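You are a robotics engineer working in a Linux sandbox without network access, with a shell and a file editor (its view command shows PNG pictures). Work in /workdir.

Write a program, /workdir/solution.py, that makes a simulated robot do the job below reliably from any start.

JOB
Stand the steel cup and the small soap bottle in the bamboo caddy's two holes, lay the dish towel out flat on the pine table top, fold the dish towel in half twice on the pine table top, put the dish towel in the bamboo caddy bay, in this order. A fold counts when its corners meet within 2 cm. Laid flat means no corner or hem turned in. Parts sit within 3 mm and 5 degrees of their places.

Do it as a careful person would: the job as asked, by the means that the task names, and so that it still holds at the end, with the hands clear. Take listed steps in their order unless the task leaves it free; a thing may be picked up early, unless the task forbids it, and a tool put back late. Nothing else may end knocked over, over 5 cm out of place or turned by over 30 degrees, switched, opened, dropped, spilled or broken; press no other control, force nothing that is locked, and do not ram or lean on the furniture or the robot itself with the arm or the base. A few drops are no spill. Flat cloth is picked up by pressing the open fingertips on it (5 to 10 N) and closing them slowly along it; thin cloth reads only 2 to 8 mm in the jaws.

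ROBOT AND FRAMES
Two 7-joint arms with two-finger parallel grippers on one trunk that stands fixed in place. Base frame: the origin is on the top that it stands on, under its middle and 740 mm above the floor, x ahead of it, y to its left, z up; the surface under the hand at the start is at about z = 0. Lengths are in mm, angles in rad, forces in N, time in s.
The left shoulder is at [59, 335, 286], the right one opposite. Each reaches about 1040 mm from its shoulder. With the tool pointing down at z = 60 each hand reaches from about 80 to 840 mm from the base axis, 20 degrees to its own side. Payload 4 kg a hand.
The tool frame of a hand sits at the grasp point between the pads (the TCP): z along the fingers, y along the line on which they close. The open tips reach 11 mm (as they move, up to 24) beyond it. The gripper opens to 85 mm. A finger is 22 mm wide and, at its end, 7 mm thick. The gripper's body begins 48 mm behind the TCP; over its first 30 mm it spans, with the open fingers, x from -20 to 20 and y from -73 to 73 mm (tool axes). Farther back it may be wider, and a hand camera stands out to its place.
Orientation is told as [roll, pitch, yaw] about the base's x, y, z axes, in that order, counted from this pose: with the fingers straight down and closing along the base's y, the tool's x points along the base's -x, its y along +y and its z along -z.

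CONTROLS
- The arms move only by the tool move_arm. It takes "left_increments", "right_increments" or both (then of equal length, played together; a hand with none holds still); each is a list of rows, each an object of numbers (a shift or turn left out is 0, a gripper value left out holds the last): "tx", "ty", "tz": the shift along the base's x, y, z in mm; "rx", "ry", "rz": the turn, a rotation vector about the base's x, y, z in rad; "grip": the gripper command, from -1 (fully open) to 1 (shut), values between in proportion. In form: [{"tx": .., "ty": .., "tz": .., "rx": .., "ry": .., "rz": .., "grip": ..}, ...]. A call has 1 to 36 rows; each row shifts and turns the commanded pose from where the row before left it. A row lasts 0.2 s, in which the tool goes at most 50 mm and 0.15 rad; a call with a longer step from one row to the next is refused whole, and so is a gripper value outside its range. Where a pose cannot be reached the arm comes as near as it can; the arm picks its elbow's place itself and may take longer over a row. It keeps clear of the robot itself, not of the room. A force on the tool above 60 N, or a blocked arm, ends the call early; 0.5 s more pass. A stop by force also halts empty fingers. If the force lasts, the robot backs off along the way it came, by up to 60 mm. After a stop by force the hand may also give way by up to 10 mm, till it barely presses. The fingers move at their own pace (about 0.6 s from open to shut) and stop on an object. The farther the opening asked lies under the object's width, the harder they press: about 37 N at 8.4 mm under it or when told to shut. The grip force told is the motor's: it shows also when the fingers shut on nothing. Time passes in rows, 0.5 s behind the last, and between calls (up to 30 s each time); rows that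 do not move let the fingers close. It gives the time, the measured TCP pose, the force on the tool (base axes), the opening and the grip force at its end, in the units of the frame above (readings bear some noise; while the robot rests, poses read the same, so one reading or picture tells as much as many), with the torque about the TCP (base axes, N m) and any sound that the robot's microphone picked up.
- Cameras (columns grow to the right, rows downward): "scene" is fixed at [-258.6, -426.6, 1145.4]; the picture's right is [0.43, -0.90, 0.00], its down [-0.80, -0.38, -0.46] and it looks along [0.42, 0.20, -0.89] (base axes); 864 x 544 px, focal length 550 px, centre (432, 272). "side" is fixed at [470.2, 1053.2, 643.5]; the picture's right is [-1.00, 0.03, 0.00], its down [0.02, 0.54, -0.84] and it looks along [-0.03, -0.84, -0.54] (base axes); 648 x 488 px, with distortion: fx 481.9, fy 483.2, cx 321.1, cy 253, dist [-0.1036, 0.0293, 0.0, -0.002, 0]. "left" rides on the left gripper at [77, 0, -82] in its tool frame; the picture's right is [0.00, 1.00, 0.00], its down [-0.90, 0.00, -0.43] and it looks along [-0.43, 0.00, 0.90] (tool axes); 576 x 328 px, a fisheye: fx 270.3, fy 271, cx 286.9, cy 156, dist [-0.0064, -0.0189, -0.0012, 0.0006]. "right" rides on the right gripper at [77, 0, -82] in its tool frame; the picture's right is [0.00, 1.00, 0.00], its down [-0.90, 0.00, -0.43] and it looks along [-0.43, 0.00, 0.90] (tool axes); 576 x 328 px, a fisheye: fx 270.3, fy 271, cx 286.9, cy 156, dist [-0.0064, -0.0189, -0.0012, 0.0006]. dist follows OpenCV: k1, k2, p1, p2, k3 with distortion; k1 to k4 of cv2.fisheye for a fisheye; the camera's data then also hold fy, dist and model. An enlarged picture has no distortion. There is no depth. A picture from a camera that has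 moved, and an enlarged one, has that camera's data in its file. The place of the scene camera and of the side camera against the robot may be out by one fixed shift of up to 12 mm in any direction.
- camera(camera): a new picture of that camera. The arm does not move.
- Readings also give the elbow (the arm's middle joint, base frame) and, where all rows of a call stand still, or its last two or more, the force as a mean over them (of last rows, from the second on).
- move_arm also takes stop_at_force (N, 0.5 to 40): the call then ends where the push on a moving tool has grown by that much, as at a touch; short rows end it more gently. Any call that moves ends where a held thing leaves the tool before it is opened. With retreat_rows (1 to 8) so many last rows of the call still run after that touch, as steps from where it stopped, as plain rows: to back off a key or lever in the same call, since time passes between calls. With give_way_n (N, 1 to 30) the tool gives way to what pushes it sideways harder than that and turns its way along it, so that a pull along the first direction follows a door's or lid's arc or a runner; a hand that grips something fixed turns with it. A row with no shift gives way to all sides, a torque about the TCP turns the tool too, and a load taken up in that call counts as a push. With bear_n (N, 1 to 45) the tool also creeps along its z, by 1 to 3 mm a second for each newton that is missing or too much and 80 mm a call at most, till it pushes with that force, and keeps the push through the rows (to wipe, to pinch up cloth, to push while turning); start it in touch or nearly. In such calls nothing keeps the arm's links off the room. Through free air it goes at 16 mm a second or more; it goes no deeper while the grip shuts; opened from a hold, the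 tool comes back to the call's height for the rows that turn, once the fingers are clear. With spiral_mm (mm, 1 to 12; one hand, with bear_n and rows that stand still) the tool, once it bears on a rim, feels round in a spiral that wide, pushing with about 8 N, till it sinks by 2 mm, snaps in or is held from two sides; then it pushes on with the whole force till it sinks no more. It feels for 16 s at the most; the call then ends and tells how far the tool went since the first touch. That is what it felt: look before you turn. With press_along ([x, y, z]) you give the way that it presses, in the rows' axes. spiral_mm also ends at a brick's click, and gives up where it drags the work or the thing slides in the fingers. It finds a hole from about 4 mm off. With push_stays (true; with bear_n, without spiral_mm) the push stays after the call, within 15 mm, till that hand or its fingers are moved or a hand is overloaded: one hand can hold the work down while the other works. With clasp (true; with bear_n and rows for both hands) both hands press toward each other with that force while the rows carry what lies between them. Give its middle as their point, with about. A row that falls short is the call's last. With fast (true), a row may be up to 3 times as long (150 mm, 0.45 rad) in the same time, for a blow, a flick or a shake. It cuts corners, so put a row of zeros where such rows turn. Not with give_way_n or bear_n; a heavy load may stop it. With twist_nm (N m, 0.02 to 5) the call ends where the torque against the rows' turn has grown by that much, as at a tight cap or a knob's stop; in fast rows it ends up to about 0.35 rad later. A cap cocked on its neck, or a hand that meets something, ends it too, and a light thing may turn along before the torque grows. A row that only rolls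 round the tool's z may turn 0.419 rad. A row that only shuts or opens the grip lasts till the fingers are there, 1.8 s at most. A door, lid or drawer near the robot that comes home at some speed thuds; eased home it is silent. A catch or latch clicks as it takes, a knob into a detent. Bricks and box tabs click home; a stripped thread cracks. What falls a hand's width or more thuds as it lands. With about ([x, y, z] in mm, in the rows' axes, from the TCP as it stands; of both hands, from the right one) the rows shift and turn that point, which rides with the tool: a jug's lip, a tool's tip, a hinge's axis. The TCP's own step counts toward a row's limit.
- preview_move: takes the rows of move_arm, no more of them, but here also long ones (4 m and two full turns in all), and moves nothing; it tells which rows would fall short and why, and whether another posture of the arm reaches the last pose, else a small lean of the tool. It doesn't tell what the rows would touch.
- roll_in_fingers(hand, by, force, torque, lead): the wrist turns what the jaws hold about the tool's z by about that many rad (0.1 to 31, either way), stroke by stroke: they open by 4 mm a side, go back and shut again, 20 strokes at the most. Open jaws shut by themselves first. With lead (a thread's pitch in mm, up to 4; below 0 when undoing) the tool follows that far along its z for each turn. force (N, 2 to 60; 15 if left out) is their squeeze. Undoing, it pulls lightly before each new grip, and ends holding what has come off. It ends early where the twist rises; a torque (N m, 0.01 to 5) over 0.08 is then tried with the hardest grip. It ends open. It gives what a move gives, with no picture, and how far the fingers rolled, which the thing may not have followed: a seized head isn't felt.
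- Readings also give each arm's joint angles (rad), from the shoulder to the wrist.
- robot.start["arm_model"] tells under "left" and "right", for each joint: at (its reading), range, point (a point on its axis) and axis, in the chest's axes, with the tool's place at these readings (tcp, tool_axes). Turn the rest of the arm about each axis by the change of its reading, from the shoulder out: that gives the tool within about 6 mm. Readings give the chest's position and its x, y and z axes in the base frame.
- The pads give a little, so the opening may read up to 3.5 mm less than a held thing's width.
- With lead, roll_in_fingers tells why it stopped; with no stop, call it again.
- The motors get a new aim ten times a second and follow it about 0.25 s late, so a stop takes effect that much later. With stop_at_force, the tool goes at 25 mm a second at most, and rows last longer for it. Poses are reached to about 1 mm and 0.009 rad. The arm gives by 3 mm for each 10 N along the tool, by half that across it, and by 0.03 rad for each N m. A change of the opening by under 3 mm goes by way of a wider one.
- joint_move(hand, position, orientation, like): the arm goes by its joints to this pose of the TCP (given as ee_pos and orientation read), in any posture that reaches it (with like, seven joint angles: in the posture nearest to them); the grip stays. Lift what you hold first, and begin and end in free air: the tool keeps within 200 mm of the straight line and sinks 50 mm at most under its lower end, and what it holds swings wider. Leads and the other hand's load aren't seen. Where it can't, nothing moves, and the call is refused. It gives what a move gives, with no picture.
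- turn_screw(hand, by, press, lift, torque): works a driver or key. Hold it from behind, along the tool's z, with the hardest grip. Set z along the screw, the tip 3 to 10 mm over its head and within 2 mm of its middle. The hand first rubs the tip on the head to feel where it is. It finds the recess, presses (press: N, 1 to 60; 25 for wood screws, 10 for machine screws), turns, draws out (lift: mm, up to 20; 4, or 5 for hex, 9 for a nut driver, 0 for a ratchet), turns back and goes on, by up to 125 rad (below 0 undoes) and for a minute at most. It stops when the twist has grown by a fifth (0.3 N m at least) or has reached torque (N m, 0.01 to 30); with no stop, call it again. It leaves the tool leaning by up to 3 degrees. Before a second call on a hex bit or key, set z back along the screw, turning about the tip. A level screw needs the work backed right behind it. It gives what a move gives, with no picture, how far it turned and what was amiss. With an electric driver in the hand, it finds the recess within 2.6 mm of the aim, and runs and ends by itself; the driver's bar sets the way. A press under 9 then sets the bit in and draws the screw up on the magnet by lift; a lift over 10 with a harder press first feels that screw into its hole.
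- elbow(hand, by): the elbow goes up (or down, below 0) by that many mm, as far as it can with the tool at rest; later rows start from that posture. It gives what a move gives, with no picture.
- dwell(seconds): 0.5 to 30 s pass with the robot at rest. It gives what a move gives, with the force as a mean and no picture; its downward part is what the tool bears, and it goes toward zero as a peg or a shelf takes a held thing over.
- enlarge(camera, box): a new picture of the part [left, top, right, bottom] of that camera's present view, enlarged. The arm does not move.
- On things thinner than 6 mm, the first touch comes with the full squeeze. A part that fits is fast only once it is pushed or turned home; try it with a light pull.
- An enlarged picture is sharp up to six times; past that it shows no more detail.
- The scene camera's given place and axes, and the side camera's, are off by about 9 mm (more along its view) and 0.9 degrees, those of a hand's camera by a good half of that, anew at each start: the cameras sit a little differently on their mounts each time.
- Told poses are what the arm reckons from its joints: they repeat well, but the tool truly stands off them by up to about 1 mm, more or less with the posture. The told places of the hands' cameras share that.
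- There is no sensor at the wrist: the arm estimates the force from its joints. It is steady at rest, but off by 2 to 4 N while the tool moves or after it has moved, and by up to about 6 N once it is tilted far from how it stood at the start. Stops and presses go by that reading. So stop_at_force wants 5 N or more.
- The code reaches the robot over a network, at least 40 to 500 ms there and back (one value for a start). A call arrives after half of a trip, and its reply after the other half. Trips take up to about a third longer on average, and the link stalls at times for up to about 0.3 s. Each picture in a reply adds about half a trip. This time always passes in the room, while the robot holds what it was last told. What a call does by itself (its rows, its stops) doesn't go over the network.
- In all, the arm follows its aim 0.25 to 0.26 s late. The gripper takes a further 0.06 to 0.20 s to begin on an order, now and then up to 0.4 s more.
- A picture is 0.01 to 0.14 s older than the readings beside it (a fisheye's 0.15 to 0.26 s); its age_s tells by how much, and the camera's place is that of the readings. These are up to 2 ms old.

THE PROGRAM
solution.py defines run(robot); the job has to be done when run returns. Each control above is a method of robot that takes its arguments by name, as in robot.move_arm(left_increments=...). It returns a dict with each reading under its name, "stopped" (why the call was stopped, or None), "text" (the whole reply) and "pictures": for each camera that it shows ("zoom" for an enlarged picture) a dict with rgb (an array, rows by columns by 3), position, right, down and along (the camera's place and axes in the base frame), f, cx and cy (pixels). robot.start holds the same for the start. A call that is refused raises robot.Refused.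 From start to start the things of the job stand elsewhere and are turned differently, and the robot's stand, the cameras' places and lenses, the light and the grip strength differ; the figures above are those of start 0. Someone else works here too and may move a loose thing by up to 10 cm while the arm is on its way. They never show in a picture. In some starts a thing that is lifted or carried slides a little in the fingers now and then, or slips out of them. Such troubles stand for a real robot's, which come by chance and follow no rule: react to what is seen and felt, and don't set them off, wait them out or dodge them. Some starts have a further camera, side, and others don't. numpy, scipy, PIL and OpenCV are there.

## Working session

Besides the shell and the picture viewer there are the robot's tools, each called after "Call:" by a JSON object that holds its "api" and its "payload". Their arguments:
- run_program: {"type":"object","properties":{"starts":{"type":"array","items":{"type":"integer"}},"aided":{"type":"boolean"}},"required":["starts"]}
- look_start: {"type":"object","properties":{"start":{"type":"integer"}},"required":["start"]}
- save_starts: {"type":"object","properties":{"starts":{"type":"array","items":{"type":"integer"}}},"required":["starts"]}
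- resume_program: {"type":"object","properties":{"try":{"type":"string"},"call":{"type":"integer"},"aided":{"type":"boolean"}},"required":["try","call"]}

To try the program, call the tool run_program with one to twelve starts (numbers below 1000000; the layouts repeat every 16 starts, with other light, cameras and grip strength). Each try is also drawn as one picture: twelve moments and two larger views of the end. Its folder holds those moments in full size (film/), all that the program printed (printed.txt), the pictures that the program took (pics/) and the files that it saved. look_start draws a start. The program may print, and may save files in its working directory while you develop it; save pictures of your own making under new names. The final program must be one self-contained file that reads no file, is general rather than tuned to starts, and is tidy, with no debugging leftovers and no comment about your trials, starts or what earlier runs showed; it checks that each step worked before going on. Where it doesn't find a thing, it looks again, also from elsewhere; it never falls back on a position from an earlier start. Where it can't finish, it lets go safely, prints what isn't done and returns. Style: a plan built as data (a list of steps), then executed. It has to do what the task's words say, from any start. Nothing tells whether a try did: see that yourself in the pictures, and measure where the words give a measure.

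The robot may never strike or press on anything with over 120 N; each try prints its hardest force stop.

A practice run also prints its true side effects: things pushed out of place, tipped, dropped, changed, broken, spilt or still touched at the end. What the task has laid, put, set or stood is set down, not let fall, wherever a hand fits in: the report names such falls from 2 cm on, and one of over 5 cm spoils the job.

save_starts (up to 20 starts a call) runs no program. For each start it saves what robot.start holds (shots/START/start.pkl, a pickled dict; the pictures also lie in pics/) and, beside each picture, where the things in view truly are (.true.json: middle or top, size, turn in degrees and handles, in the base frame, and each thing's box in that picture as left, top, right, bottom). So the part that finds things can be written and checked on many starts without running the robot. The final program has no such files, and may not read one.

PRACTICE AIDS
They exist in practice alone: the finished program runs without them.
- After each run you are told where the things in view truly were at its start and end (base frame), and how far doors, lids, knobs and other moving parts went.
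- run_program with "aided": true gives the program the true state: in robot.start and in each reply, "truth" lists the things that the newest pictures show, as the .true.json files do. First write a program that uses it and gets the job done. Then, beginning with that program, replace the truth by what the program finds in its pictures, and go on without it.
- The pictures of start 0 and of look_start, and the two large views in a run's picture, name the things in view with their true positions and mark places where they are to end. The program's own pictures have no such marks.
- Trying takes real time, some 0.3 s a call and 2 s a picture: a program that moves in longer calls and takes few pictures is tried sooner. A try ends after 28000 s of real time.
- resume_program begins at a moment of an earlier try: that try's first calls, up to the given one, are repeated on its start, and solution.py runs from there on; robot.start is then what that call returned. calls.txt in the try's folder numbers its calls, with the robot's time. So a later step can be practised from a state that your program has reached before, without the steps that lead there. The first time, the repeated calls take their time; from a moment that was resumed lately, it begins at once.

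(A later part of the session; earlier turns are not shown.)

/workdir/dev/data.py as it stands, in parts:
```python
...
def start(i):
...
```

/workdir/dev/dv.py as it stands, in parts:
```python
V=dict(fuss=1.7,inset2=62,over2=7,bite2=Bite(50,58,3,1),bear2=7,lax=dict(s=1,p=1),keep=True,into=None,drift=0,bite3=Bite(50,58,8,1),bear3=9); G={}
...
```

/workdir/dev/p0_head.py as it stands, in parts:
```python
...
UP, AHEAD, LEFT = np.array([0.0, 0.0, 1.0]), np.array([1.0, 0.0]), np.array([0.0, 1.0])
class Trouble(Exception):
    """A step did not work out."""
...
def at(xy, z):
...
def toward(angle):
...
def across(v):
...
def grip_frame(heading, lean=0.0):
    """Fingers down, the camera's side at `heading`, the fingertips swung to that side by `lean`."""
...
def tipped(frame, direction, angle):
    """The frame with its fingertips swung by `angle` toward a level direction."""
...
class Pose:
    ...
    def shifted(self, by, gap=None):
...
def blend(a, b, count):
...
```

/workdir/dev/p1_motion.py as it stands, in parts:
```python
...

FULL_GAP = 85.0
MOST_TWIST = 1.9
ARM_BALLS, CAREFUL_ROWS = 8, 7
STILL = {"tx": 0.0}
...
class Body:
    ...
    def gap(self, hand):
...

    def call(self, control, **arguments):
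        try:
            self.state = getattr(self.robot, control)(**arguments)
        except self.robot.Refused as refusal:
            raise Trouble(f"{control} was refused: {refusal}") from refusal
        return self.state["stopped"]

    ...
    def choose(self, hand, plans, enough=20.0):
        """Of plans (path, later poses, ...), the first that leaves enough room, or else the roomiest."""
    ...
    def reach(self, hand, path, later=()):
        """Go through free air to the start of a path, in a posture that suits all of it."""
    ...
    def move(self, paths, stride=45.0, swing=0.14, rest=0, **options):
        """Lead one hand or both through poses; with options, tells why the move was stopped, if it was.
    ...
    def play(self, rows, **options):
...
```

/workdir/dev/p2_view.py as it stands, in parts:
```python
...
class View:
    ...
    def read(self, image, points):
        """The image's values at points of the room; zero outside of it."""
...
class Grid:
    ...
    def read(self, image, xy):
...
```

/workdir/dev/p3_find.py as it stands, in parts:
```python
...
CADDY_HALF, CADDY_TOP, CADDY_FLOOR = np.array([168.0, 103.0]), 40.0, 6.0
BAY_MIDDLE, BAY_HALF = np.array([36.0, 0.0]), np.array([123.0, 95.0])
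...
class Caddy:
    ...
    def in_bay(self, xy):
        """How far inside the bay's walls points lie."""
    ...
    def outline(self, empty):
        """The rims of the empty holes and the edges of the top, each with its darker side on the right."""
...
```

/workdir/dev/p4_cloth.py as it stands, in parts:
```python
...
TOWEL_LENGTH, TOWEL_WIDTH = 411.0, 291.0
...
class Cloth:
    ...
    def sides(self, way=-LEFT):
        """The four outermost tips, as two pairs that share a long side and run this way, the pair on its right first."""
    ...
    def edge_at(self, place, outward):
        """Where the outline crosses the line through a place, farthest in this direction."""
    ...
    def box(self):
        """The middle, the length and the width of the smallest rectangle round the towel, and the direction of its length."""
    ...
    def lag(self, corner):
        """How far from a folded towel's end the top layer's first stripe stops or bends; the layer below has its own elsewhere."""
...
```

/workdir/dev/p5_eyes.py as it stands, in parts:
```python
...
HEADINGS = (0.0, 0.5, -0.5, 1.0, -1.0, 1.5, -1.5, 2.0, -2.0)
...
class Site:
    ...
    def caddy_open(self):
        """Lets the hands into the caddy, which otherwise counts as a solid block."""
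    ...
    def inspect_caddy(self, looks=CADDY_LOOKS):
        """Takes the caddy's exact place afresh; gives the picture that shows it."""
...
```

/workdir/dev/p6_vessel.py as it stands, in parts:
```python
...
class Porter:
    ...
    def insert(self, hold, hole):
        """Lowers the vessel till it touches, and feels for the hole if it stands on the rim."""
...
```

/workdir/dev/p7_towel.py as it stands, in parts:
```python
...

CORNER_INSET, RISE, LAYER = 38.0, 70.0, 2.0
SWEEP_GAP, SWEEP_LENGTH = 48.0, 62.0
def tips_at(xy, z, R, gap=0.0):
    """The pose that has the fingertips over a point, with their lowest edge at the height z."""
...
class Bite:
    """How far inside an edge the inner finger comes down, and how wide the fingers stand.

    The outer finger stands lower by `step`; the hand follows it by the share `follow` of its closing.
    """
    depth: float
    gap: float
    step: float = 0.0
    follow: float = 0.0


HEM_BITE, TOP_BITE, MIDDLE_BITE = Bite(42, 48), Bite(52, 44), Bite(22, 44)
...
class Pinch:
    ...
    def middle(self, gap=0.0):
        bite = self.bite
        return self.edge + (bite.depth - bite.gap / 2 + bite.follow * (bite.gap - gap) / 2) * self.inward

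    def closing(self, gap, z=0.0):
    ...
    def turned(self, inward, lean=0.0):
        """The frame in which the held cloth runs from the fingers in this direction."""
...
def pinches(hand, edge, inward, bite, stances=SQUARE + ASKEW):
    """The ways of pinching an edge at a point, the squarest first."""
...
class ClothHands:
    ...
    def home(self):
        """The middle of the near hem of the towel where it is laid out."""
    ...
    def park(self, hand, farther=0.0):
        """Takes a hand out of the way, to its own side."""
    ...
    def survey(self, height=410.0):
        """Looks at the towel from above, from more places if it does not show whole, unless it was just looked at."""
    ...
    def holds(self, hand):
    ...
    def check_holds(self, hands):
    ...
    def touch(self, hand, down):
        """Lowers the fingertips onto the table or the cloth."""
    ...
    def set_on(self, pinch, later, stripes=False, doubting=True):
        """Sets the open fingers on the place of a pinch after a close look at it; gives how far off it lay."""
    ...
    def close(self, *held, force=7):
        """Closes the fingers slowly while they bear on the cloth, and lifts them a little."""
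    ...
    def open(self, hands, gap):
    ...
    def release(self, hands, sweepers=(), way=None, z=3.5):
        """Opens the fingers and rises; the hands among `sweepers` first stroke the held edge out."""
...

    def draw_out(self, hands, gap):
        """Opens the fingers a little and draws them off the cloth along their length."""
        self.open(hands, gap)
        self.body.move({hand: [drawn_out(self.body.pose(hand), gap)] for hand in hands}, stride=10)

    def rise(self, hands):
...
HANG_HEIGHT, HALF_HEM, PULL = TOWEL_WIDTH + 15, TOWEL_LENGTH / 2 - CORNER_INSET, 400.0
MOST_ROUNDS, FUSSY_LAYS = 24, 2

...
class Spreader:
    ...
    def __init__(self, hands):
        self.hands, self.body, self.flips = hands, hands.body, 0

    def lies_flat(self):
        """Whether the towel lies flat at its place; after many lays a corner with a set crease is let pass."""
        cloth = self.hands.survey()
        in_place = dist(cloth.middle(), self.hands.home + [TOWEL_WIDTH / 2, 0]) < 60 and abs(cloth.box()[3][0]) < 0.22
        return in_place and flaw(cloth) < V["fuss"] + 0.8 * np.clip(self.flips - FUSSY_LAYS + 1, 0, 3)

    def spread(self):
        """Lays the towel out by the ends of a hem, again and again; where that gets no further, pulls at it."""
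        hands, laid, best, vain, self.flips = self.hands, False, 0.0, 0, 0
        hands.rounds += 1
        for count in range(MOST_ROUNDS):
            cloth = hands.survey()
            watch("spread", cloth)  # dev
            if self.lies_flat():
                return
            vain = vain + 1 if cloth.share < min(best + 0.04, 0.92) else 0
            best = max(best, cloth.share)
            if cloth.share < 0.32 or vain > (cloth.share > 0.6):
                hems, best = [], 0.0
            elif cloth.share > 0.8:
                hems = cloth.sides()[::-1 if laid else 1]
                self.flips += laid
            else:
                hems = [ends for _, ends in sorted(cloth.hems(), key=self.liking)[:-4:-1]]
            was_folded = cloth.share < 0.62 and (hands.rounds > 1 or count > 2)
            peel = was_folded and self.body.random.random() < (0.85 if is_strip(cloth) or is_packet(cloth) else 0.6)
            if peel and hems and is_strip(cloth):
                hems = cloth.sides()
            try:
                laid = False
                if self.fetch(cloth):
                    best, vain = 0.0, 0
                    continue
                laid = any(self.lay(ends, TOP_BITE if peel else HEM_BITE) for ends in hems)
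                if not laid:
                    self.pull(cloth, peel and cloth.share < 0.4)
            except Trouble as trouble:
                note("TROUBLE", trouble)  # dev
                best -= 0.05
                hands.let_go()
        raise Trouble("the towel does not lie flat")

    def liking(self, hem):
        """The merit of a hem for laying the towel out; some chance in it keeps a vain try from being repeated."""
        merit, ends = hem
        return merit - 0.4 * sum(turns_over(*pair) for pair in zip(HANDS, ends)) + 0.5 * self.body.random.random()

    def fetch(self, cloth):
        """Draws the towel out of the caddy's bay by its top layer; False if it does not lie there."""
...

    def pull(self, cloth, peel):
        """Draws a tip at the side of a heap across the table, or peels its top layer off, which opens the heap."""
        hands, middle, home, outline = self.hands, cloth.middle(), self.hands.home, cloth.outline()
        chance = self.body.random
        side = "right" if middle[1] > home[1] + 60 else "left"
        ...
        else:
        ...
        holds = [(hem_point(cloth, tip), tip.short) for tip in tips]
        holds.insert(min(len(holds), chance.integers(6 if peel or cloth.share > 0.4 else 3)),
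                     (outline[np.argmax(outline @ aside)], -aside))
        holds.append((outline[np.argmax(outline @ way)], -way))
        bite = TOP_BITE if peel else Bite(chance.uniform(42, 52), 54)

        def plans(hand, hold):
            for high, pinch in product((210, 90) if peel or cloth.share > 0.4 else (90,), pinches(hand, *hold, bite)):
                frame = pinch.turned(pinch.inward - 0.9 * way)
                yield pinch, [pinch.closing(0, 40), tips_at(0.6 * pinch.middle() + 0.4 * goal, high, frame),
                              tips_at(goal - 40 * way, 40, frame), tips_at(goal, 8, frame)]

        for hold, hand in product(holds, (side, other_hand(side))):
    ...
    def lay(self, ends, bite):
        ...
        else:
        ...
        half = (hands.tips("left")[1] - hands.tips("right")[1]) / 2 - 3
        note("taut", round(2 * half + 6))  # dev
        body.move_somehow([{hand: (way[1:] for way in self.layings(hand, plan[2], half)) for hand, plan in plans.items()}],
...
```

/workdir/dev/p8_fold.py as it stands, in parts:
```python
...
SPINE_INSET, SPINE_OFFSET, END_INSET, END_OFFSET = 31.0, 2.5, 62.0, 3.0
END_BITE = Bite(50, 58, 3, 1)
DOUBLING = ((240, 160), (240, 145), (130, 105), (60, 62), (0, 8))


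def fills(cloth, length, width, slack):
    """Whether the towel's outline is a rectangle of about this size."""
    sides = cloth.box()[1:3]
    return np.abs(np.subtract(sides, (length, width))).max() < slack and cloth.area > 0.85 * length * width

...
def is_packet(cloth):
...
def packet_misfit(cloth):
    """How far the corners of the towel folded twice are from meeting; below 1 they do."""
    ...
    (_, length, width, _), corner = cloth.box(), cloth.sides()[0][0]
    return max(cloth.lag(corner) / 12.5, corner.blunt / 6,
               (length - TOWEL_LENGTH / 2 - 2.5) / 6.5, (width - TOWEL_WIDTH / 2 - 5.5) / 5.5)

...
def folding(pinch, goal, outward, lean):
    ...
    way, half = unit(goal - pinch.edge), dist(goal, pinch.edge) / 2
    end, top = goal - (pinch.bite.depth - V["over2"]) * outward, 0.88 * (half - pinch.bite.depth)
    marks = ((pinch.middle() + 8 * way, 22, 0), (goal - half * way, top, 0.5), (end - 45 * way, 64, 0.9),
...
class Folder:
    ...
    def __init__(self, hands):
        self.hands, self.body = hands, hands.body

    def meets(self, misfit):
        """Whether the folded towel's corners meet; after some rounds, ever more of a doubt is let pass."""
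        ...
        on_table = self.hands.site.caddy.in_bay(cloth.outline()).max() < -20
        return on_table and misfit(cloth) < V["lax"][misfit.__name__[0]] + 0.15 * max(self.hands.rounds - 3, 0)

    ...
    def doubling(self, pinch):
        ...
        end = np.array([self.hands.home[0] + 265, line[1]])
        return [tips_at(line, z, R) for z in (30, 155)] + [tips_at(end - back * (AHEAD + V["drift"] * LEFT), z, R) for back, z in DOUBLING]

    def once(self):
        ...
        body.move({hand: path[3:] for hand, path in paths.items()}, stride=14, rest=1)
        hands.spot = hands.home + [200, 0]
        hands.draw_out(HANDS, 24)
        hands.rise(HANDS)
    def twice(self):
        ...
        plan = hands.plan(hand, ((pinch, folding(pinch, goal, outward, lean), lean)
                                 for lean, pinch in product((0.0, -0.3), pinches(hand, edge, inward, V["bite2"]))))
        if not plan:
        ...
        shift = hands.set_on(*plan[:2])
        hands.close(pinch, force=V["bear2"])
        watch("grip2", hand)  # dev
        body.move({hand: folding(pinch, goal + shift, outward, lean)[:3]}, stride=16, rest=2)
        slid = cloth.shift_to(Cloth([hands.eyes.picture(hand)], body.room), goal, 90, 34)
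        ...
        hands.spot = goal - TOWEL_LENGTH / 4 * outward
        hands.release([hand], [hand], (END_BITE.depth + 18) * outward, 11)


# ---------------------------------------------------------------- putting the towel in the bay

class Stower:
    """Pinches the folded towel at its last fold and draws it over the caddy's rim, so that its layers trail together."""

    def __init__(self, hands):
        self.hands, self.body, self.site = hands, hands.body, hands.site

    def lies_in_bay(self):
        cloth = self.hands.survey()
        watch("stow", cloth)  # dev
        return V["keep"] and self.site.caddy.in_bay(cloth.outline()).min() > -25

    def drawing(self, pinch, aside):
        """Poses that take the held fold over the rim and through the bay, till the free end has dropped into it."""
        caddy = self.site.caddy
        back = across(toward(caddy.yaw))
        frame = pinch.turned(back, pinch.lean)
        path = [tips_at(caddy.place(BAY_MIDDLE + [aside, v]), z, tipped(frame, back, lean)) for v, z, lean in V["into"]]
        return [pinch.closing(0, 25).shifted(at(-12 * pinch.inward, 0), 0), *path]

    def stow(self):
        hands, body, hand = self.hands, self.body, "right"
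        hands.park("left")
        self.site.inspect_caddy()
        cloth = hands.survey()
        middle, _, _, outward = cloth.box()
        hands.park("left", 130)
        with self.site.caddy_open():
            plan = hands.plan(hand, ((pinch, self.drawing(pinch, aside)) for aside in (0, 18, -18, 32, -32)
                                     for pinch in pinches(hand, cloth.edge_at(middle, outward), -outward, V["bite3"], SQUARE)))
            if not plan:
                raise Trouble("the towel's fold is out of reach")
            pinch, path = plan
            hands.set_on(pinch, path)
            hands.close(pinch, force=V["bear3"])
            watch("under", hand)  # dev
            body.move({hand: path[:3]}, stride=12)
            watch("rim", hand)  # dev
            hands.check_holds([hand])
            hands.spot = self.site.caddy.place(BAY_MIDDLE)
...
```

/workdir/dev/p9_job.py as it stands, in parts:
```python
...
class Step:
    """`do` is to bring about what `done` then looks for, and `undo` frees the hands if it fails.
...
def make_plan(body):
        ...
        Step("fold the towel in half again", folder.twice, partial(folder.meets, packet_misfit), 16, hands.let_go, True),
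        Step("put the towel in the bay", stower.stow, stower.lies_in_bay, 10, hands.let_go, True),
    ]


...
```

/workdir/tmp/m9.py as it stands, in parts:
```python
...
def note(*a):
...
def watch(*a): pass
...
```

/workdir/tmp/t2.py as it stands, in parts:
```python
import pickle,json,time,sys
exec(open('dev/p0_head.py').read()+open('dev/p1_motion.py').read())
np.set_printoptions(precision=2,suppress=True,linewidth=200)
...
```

```bash
cd /workdir; cp dev/p7_towel.py dev/p7_v11.py; cp dev/p8_fold.py dev/p8_v10.py; python3 - <<'EOF'
def edit(p,*pairs):
    s=open(p).read()
    for a,b in pairs:
        assert s.count(a)==1,(p,a,s.count(a)); s=s.replace(a,b)
    open(p,'w').write(s)
edit('dev/p1_motion.py',
("FULL_GAP = 85.0\n","TIME_LIMIT = 620.0\nFULL_GAP = 85.0\n"),
("    def call(self, control,","    def time_left(self):\n        return TIME_LIMIT - (self.state[\"time_s\"] - self.robot.start[\"time_s\"])\n\n    def call(self, control,"))
edit('dev/p7_towel.py',
("CORNER_INSET, RISE, LAYER = 38.0, 70.0, 2.0","CORNER_INSET, RISE = 38.0, 70.0"),
("""    The outer finger stands lower by `step`; the hand follows it by the share `follow` of its closing.
""","""    The outer finger stands lower by `step`; the hand follows it by the share `follow` of its closing.
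    Before that the hand goes inward by `slide`, and takes the top layer along.
"""),
("    follow: float = 0.0\n","    follow: float = 0.0\n    slide: float = 0.0\n"),
("        return self.edge + (bite.depth - bite.gap / 2 + bite.follow * (bite.gap - gap) / 2) * self.inward",
 "        gone = bite.slide * (gap < bite.gap) + bite.follow * (bite.gap - gap) / 2\n        return self.edge + (bite.depth - bite.gap / 2 + gone) * self.inward"),
("    def draw_out(self, hands, gap):",'''    def smooth(self, hand, corner, length, z=0.0):
        """Strokes the folded towel's top layer toward a corner with the shut fingertips."""
        body, place = self.body, corner.p + (self.cloth.lag(corner) + 46) * corner.long + 30 * corner.short
        frames = (tipped(grip_frame(heading), AHEAD, lean) for lean, heading in product((0.0, 0.3, -0.3, 0.55), HEADINGS))
        plan = body.choose(hand, (([tips_at(place, z + RISE, R), tips_at(place, z, R)], ()) for R in frames), 12)
        if not plan:
            raise Trouble("the towel's corner is out of reach")
        over, down = plan[0]
        note("smooth", hand, self.cloth.lag(corner), round(length))  # dev
        body.reach(hand, plan[0])
        self.touch(hand, down)
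        stroke = [down, *blend(down, down.shifted(at(-length * corner.long, 0)), int(np.ceil(length / 4)))]
        body.play({hand: [*map(row_between, stroke, stroke[1:]), STILL]}, bear_n=4, press_along=[0, 0, -1])
        self.rise([hand])

    def draw_out(self, hands, gap):'''),
("MOST_ROUNDS, FUSSY_LAYS = 24, 2","MOST_ROUNDS, FUSSY_LAYS, MOST_FLAW = 24, 2, 1.7"),
('V["fuss"]','MOST_FLAW'),
("self.hands, self.body, self.flips = hands, hands.body, 0","self.hands, self.body = hands, hands.body\n        self.flips, self.too_wide = 0, False"),
("""                return
            vain = vain""","""                return
            if self.body.time_left() < 0:
                break
            vain = vain"""),
("            if cloth.share < 0.32 or vain > (cloth.share > 0.6):","            if cloth.share < 0.32 or vain > (cloth.share > 0.6 or self.too_wide):"),
("was_folded = cloth.share < 0.62 and (hands.rounds > 1 or count > 2)","was_folded = cloth.share < 0.8 and (vain or count > 2 or hands.rounds > 1 and cloth.share < 0.62)"),
("                laid = False\n                if self.fetch","                laid = self.too_wide = False\n                if self.fetch"),
("self.pull(cloth, peel and cloth.share < 0.4)","self.pull(cloth, is_packet(cloth) or peel and cloth.share < 0.4, count > 1)"),
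("""        merit, ends = hem
        return merit""","""        merit, ends = hem
        if self.too_wide and all(end.p[0] < self.hands.home[0] + 110 for end in ends):
            merit -= 4
        return merit"""),
("def pull(self, cloth, peel):","def pull(self, cloth, peel, stubborn):"),
("""which opens the heap.\"\"\"""","""which opens the heap.

        A stubborn heap is lifted high on the way, so that it falls open.
        \"\"\""""),
("""        holds.insert(min(len(holds), chance.integers(6 if peel or cloth.share > 0.4 else 3)),
                     (outline[np.argmax(outline @ aside)], -aside))
""","""        rank = len(holds) if is_packet(cloth) else chance.integers(6 if peel or cloth.share > 0.4 else 3)
        holds.insert(rank, (outline[np.argmax(outline @ aside)], -aside))
"""),
("""            for high, pinch in product((210, 90) if peel or cloth.share > 0.4 else (90,), pinches(hand, *hold, bite)):
                frame = pinch.turned(pinch.inward - 0.9 * way)
                yield pinch, [pinch.closing(0, 40), tips_at(0.6 * pinch.middle() + 0.4 * goal, high, frame),
                              tips_at(goal - 40 * way, 40, frame), tips_at(goal, 8, frame)]
""","""            for (high, lean), pinch in product(lifts, pinches(hand, *hold, bite)):
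                frame = pinch.turned(pinch.inward - 0.7 * way)
                top = tips_at((0.6 + lean / 3) * (pinch.middle() - goal) + goal, high, tipped(frame, AHEAD, lean))
                yield pinch, [pinch.closing(0, 40), top, tips_at(goal - 40 * way, 40, frame), tips_at(goal, 8, frame)]
"""),
("""        bite = TOP_BITE if peel else Bite(chance.uniform(42, 52), 54)
""","""        bite = TOP_BITE if peel else Bite(chance.uniform(42, 52), 54)
        lifts = ((350, 0.9), (210, 0.0), (90, 0.0))[0 if stubborn else 1 if peel or cloth.share > 0.4 else 2:]
"""),
("""        note("taut",""","""        self.too_wide = half > HALF_HEM + 10
        note("taut","""))
s=open('dev/p8_fold.py').read(); s=s[:s.index('# ---------------------------------------------------------------- putting the towel')]+'''# ---------------------------------------------------------------- putting the towel in the bay

FOLD_BITE = Bite(24, 32, 8, 1)
INTO_BAY = ((200, 45, 0.2), (80, 62, 0.2), (-20, 62, 0.15), (-78, 56, 0.1), (-62, 20, 0.1))


class Stower:
    """Pinches the folded towel at its last fold and draws it over the caddy's rim, so that its layers trail together.

    INTO_BAY gives the fingertips' places across the bay, their heights and their lean.
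    """

    def __init__(self, hands):
        self.hands, self.body, self.site, self.hand = hands, hands.body, hands.site, "right"
        self.smoothed = False

    def lies_in_bay(self):
        """Whether the towel lies in the bay, still folded."""
        cloth = self.hands.survey()
        watch("stow", cloth)  # dev
        return self.site.caddy.in_bay(cloth.outline()).min() > -25 and fills(cloth, 198, 156, 30, 0.8)

    def lies_neat(self):
        cloth = self.hands.survey()
        return self.lies_in_bay() and cloth.lag(cloth.sides()[0][0]) < 15

    def drawing(self, pinch, aside):
        """Poses that take the held fold over the rim and through the bay, till the free end has dropped into it."""
        caddy = self.site.caddy
        back = across(toward(caddy.yaw))
        frame = pinch.turned(back, pinch.lean)
        path = [tips_at(caddy.place(BAY_MIDDLE + [aside, v]), z, tipped(frame, back, lean)) for v, z, lean in INTO_BAY]
        return [pinch.closing(0, 25).shifted(at(-12 * pinch.inward, 0), 0), *path]

    def stow(self):
        hands, body, hand = self.hands, self.body, self.hand
        hands.park("left")
        self.site.inspect_caddy()
        cloth = hands.survey()
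        middle, _, _, outward = cloth.box()
        hands.park("left", 130)
        ways = product((0, 18, -18, 32, -32), pinches(hand, cloth.edge_at(middle, outward), -outward, FOLD_BITE))
        with self.site.caddy_open():
            plan = hands.plan(hand, ((pinch, self.drawing(pinch, aside)) for aside, pinch in ways))
            if not plan:
                raise Trouble("the towel's fold is out of reach")
            pinch, path = plan
            hands.set_on(pinch, path)
            hands.close(pinch)
            body.move({hand: path[:3]}, stride=14)
            watch("rim", hand)  # dev
            hands.check_holds([hand])
            hands.spot, self.smoothed = self.site.caddy.place(BAY_MIDDLE), False
            body.move({hand: path[3:-1]}, stride=12, rest=1)
            body.move({hand: path[-1:]}, stride=6, rest=1)
            hands.draw_out([hand], 26)

    def smooth(self):
        """Strokes the top layer, which the pinch draws back, out to the other corners again."""
        cloth = self.hands.survey()
        corner = cloth.sides()[0][0]
        with self.site.caddy_open():
            self.hands.smooth(self.hand, corner, np.clip(cloth.lag(corner) - 7, 8 if self.smoothed else 12, 24), CADDY_FLOOR)
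        self.smoothed = True
'''
open('dev/p8_fold.py','w').write(s)
edit('dev/p8_fold.py',
("END_BITE = Bite(50, 58, 3, 1)\n","END_BITE, OVERSHOOT, BOTH_LAYERS = Bite(50, 58, 3, 1, 8), 3.0, (4.1, 10.0)\nROUND_TIME = 400.0\n"),
("def fills(cloth, length, width, slack):","def fills(cloth, length, width, slack, share=0.85):"),
("cloth.area > 0.85 * length","cloth.area > share * length"),
("corner.blunt / 6,\n               (length - TOWEL_LENGTH / 2 - 2.5) / 6.5, (width - TOWEL_WIDTH / 2 - 5.5) / 5.5)","corner.blunt / 7,\n               (length - TOWEL_LENGTH / 2 - 3) / 7.5, (width - TOWEL_WIDTH / 2 - 5.5) / 6)"),
('V["over2"]','OVERSHOOT'),
('''        return on_table and misfit(cloth) < V["lax"][misfit.__name__[0]] + 0.15 * max(self.hands.rounds - 3, 0)''',
 '''        limit = 1 + 0.15 * max(self.hands.rounds - 3, 0) if self.body.time_left() > ROUND_TIME else 4
        return on_table and misfit(cloth) < limit'''),
('(AHEAD + V["drift"] * LEFT)','AHEAD'),
('V["bite2"]','END_BITE'),
('''        hands.close(pinch, force=V["bear2"])
        watch("grip2", hand)  # dev
''','''        hands.close(pinch, force=8)
        watch("grip2", hand)  # dev
        if not BOTH_LAYERS[0] - 0.5 * self.misses < body.gap(hand) < BOTH_LAYERS[1] + self.misses:
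            self.misses += 1
            hands.release([hand], [hand], -(END_BITE.depth + 18) * inward, 7)
            raise Trouble("the fingers hold but one of the two layers")
'''),
('''        self.hands, self.body = hands, hands.body

    def meets''','''        self.hands, self.body, self.misses = hands, hands.body, 0

    def meets'''),
("        hands.spot = hands.home + [200, 0]\n","        hands.spot, self.misses = hands.home + [200, 0], 0\n"),
('''(END_BITE.depth + 18) * outward, 11)
''','''(END_BITE.depth + 18) * outward, 11)
        cloth = hands.survey()
        corner = cloth.sides()[0][0]
        watch("folded", cloth, packet_misfit(cloth))  # dev
        if is_packet(cloth) and cloth.lag(corner) > 11:
            hands.smooth(hand, corner, min(cloth.lag(corner) - 4, 16))
'''))
edit('dev/p9_job.py',
("""stower.lies_in_bay, 10, hands.let_go, True),
""","""stower.lies_in_bay, 10, hands.let_go, True),
        Step("bring its corners together in the bay", stower.smooth, stower.lies_neat, 3, hands.let_go, True),
"""))
EOF
sed -n 1,400p dev/mock.py | head -60; cat tmp/m9.py | head -30
```

```text
import sys; sys.path.insert(0,'/workdir/dev')
from data import *
exec(open('/workdir/solution.py').read())
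class Mock:
    class Refused(Exception): pass
    def __init__(s,i):
        s.start,s.th=start(i); s.start=dict(s.start,truth=list(s.th.values())); s.s={k:v for k,v in s.start.items() if k not in('pictures',)}; s.t=0; s.swings=0
        s.ch={h:Chain(s.start['arm_model'][h],np.array(s.start['chest position'])) for h in HANDS}
        for h in HANDS: s.put(h,np.array([s.s[h+'_joint angles']]))
    def put(s,h,q):
        _,_,p,R=s.ch[h].forward(q); s.s[h+'_joint angles']=q[0].tolist(); s.s[h+'_ee_pos']=p[0].tolist(); s.s[h+'_orientation']=Rotation.from_matrix(R[0]@np.diag([-1.,1,-1])).as_euler('xyz').tolist()
    def out(s,stopped=None): s.s['stopped']=stopped; s.s['time_s']=round(s.t,1); return dict(s.s)
    def move_arm(s,**kw):
        st=None
        for h in HANDS:
            rows=kw.get(h+'_increments') or []; assert len(rows)<=36; q=np.array([s.s[h+'_joint angles']]); _,_,p,R=s.ch[h].forward(q); p,R=p[0],R[0]
            for r in rows:
                d=np.array([r.get(k,0) for k in('tx','ty','tz','rx','ry','rz')]); assert np.linalg.norm(d[:3])<=50*(3 if kw.get('fast') else 1) and np.linalg.norm(d[3:])<=.15*(3 if kw.get('fast') else 1),d
                p=p+d[:3]; R=turn(d[3:])@R; q,_=s.ch[h].solve(q,Pose(p,R),3)
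                if 'grip' in r: s.s[h+'_finger_gap']=max((1-r['grip'])/2*85,2.0)
                if kw.get('stop_at_force') and p[2]+tip_reach(s.s[h+'_finger_gap'])*R[2,2]-8*abs(R[2,0])-(s.s[h+'_finger_gap']/2+5)*abs(R[2,1])<0: st='force'; break
            s.put(h,q)
        s.t+=0.2*max(len(kw.get(h+'_increments') or []) for h in HANDS)+0.8
        return s.out(st)
    def joint_move(s,hand,position,orientation,like): s.put(hand,np.array([like])); s.t+=4; s.swings+=1; return s.out()
    def enlarge(s,**kw): return dict(pictures={'zoom':dict(rgb=np.zeros((4,4,3),np.uint8),f=1,cx=0,cy=0,position=[0,0,0],right=[1,0,0],down=[0,1,0],along=[0,0,1])})
    camera=enlarge
def why(b,hand,path,later=()):
    ch=b.chains[hand]; q=ch.postures(path[0])
    if not len(q): print('  no posture'); return
    m=b.rate(hand,q,path,later); k=np.argmax(m); poses=densify([*path,*later]); tr,miss=ch.follow(q[k:k+1],poses); tr=tr[:,0]; g=b.gaps(hand,poses)
    mid,r=ch.balls(tr,g); per_=b.room.clearance(mid,r,b.target); room=per_.min(1); i=np.argmin(room); P_,_,tc_,_=ch.forward(tr); os_=(SIDES[hand]*P_[:,3,1]-np.minimum(SIDES[hand]*tc_[:,1]-120,190)).min()
    per=per_[i]
    sl=ch.slack(tr); j=np.argmin(sl); jj=np.argmin(np.minimum(tr[j]-ch.low,ch.high-tr[j])-JOINT_MARGINS)
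    print(f'  {hand} merit {m[k]:.0f} miss {miss[0]:.1f} room {room[i]:.0f} at {poses[i].p.round()} ball {np.argmin(per)} {mid[i,np.argmin(per)].round()} slack {600*sl[j]:.0f} j{jj+1} at {poses[j].p.round()} own {os_:.0f} mast {ball_gap(mid,r,MAST_BALLS[:,:3],MAST_BALLS[:,3]).min()-10:.0f} other {ball_gap(mid,r,*b.balls(other_hand(hand)))[:len(densify(path))].min()-10:.0f} q0 {q[k].round(1)}')
_choose=Body.choose
def choose(s,hand,plans,enough=20.):
    plans=list(plans); p=_choose(s,hand,plans,enough)
    if p is None:
        ms=[s.best_posture(hand,*pl[:2])[0] for pl in plans]; print()
        for k in np.argsort(ms)[::-1][:2]: why(s,hand,*plans[k][:2])
    return p
Body.choose=choose
_obj=Body.objection
def objection(s,poses):
    r=_obj(s,poses)
    if r=='the arms would meet':
        B={h:s.balls(h) for h in HANDS}
        for h,way in poses.items(): B[h]=s.chains[h].balls(s.chains[h].follow(s.joints(h),way)[0][:,0],s.gaps(h,way))
        L,R=np.broadcast_arrays(B['left'][0],B['right'][0]); D=np.linalg.norm(L[:,:,None]-R[:,None],axis=-1)-B['left'][1][:,None]-B['right'][1]; k,i,j=np.unravel_index(D.argmin(),D.shape)
        print('\n  meet',k,'of',len(D),i,j,L[k,i].round(),R[k,j].round(),D.min().round(),D[0].min().round())
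    return r
Body.objection=objection
exec(open('/workdir/dev/mock.py').read())
def note(*a):
    if str(a[0]).startswith('X st'): print(a[1:],end=' ')
def watch(*a): pass
class Rect(Cloth):
    def __init__(s,room,lo,hi,ax):
        s.grid=g=Grid((60,room.right),(room.back+12,room.right+1260),1.5); s.mask=((g.xy>lo)&(g.xy<hi)).all(-1); s.cover=s.mask.astype(np.float32); s.area=s.mask.sum()*2.25; s.share=s.area/411/291
        s.white=s.cover*(np.abs((g.xy[...,ax]-lo[ax]-34+29.5)%59-29.5)<7).astype(np.float32); s.seen=np.ones_like(s.cover)
    def shift_to(s,*a,**k): return np.zeros(2)
_C=Cloth
for i,sg in product(map(int,sys.argv[1:]),(-1,1)):
    m=Mock(i); d,b,site=begin(m); fake(site); t=ClothHands(site); H=t.home; Cloth=lambda *a:None; site.inspect_caddy=lambda:site.eyes.look_round('right',site.caddy.place((-110,0)),280); Eyes.picture=lambda s,h:None
    site.empty=[]; site.note_caddy(site.caddy)
    def at_(lo,hi,ax):
        def sv():
            t.cloth=Rect(b.room,lo,hi,ax); sp=t.cloth.middle(); t.park('right'); t.eyes.look('left',sp,410); return t.cloth
        t.survey=sv
    F=Folder(t); W=Stower(t); print('layout',i,sg,H,end=' '); V['face']=sg
    for name,f,lo,hi,ax in (('2',F.twice,H+[125,-205],H+[275,205],0),('stow',W.stow,H+[125,0],H+[275,210],0)):
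        at_(lo,hi,ax); t0=m.t; s0=m.swings; c0=time.time()
        try: r=f(); print(name,round(m.t-t0),m.swings-s0,f'cpu{time.time()-c0:.0f}',end=' | ',flush=True)
        except Trouble as e: print(name,"TROUBLE",e); break
    print()
```

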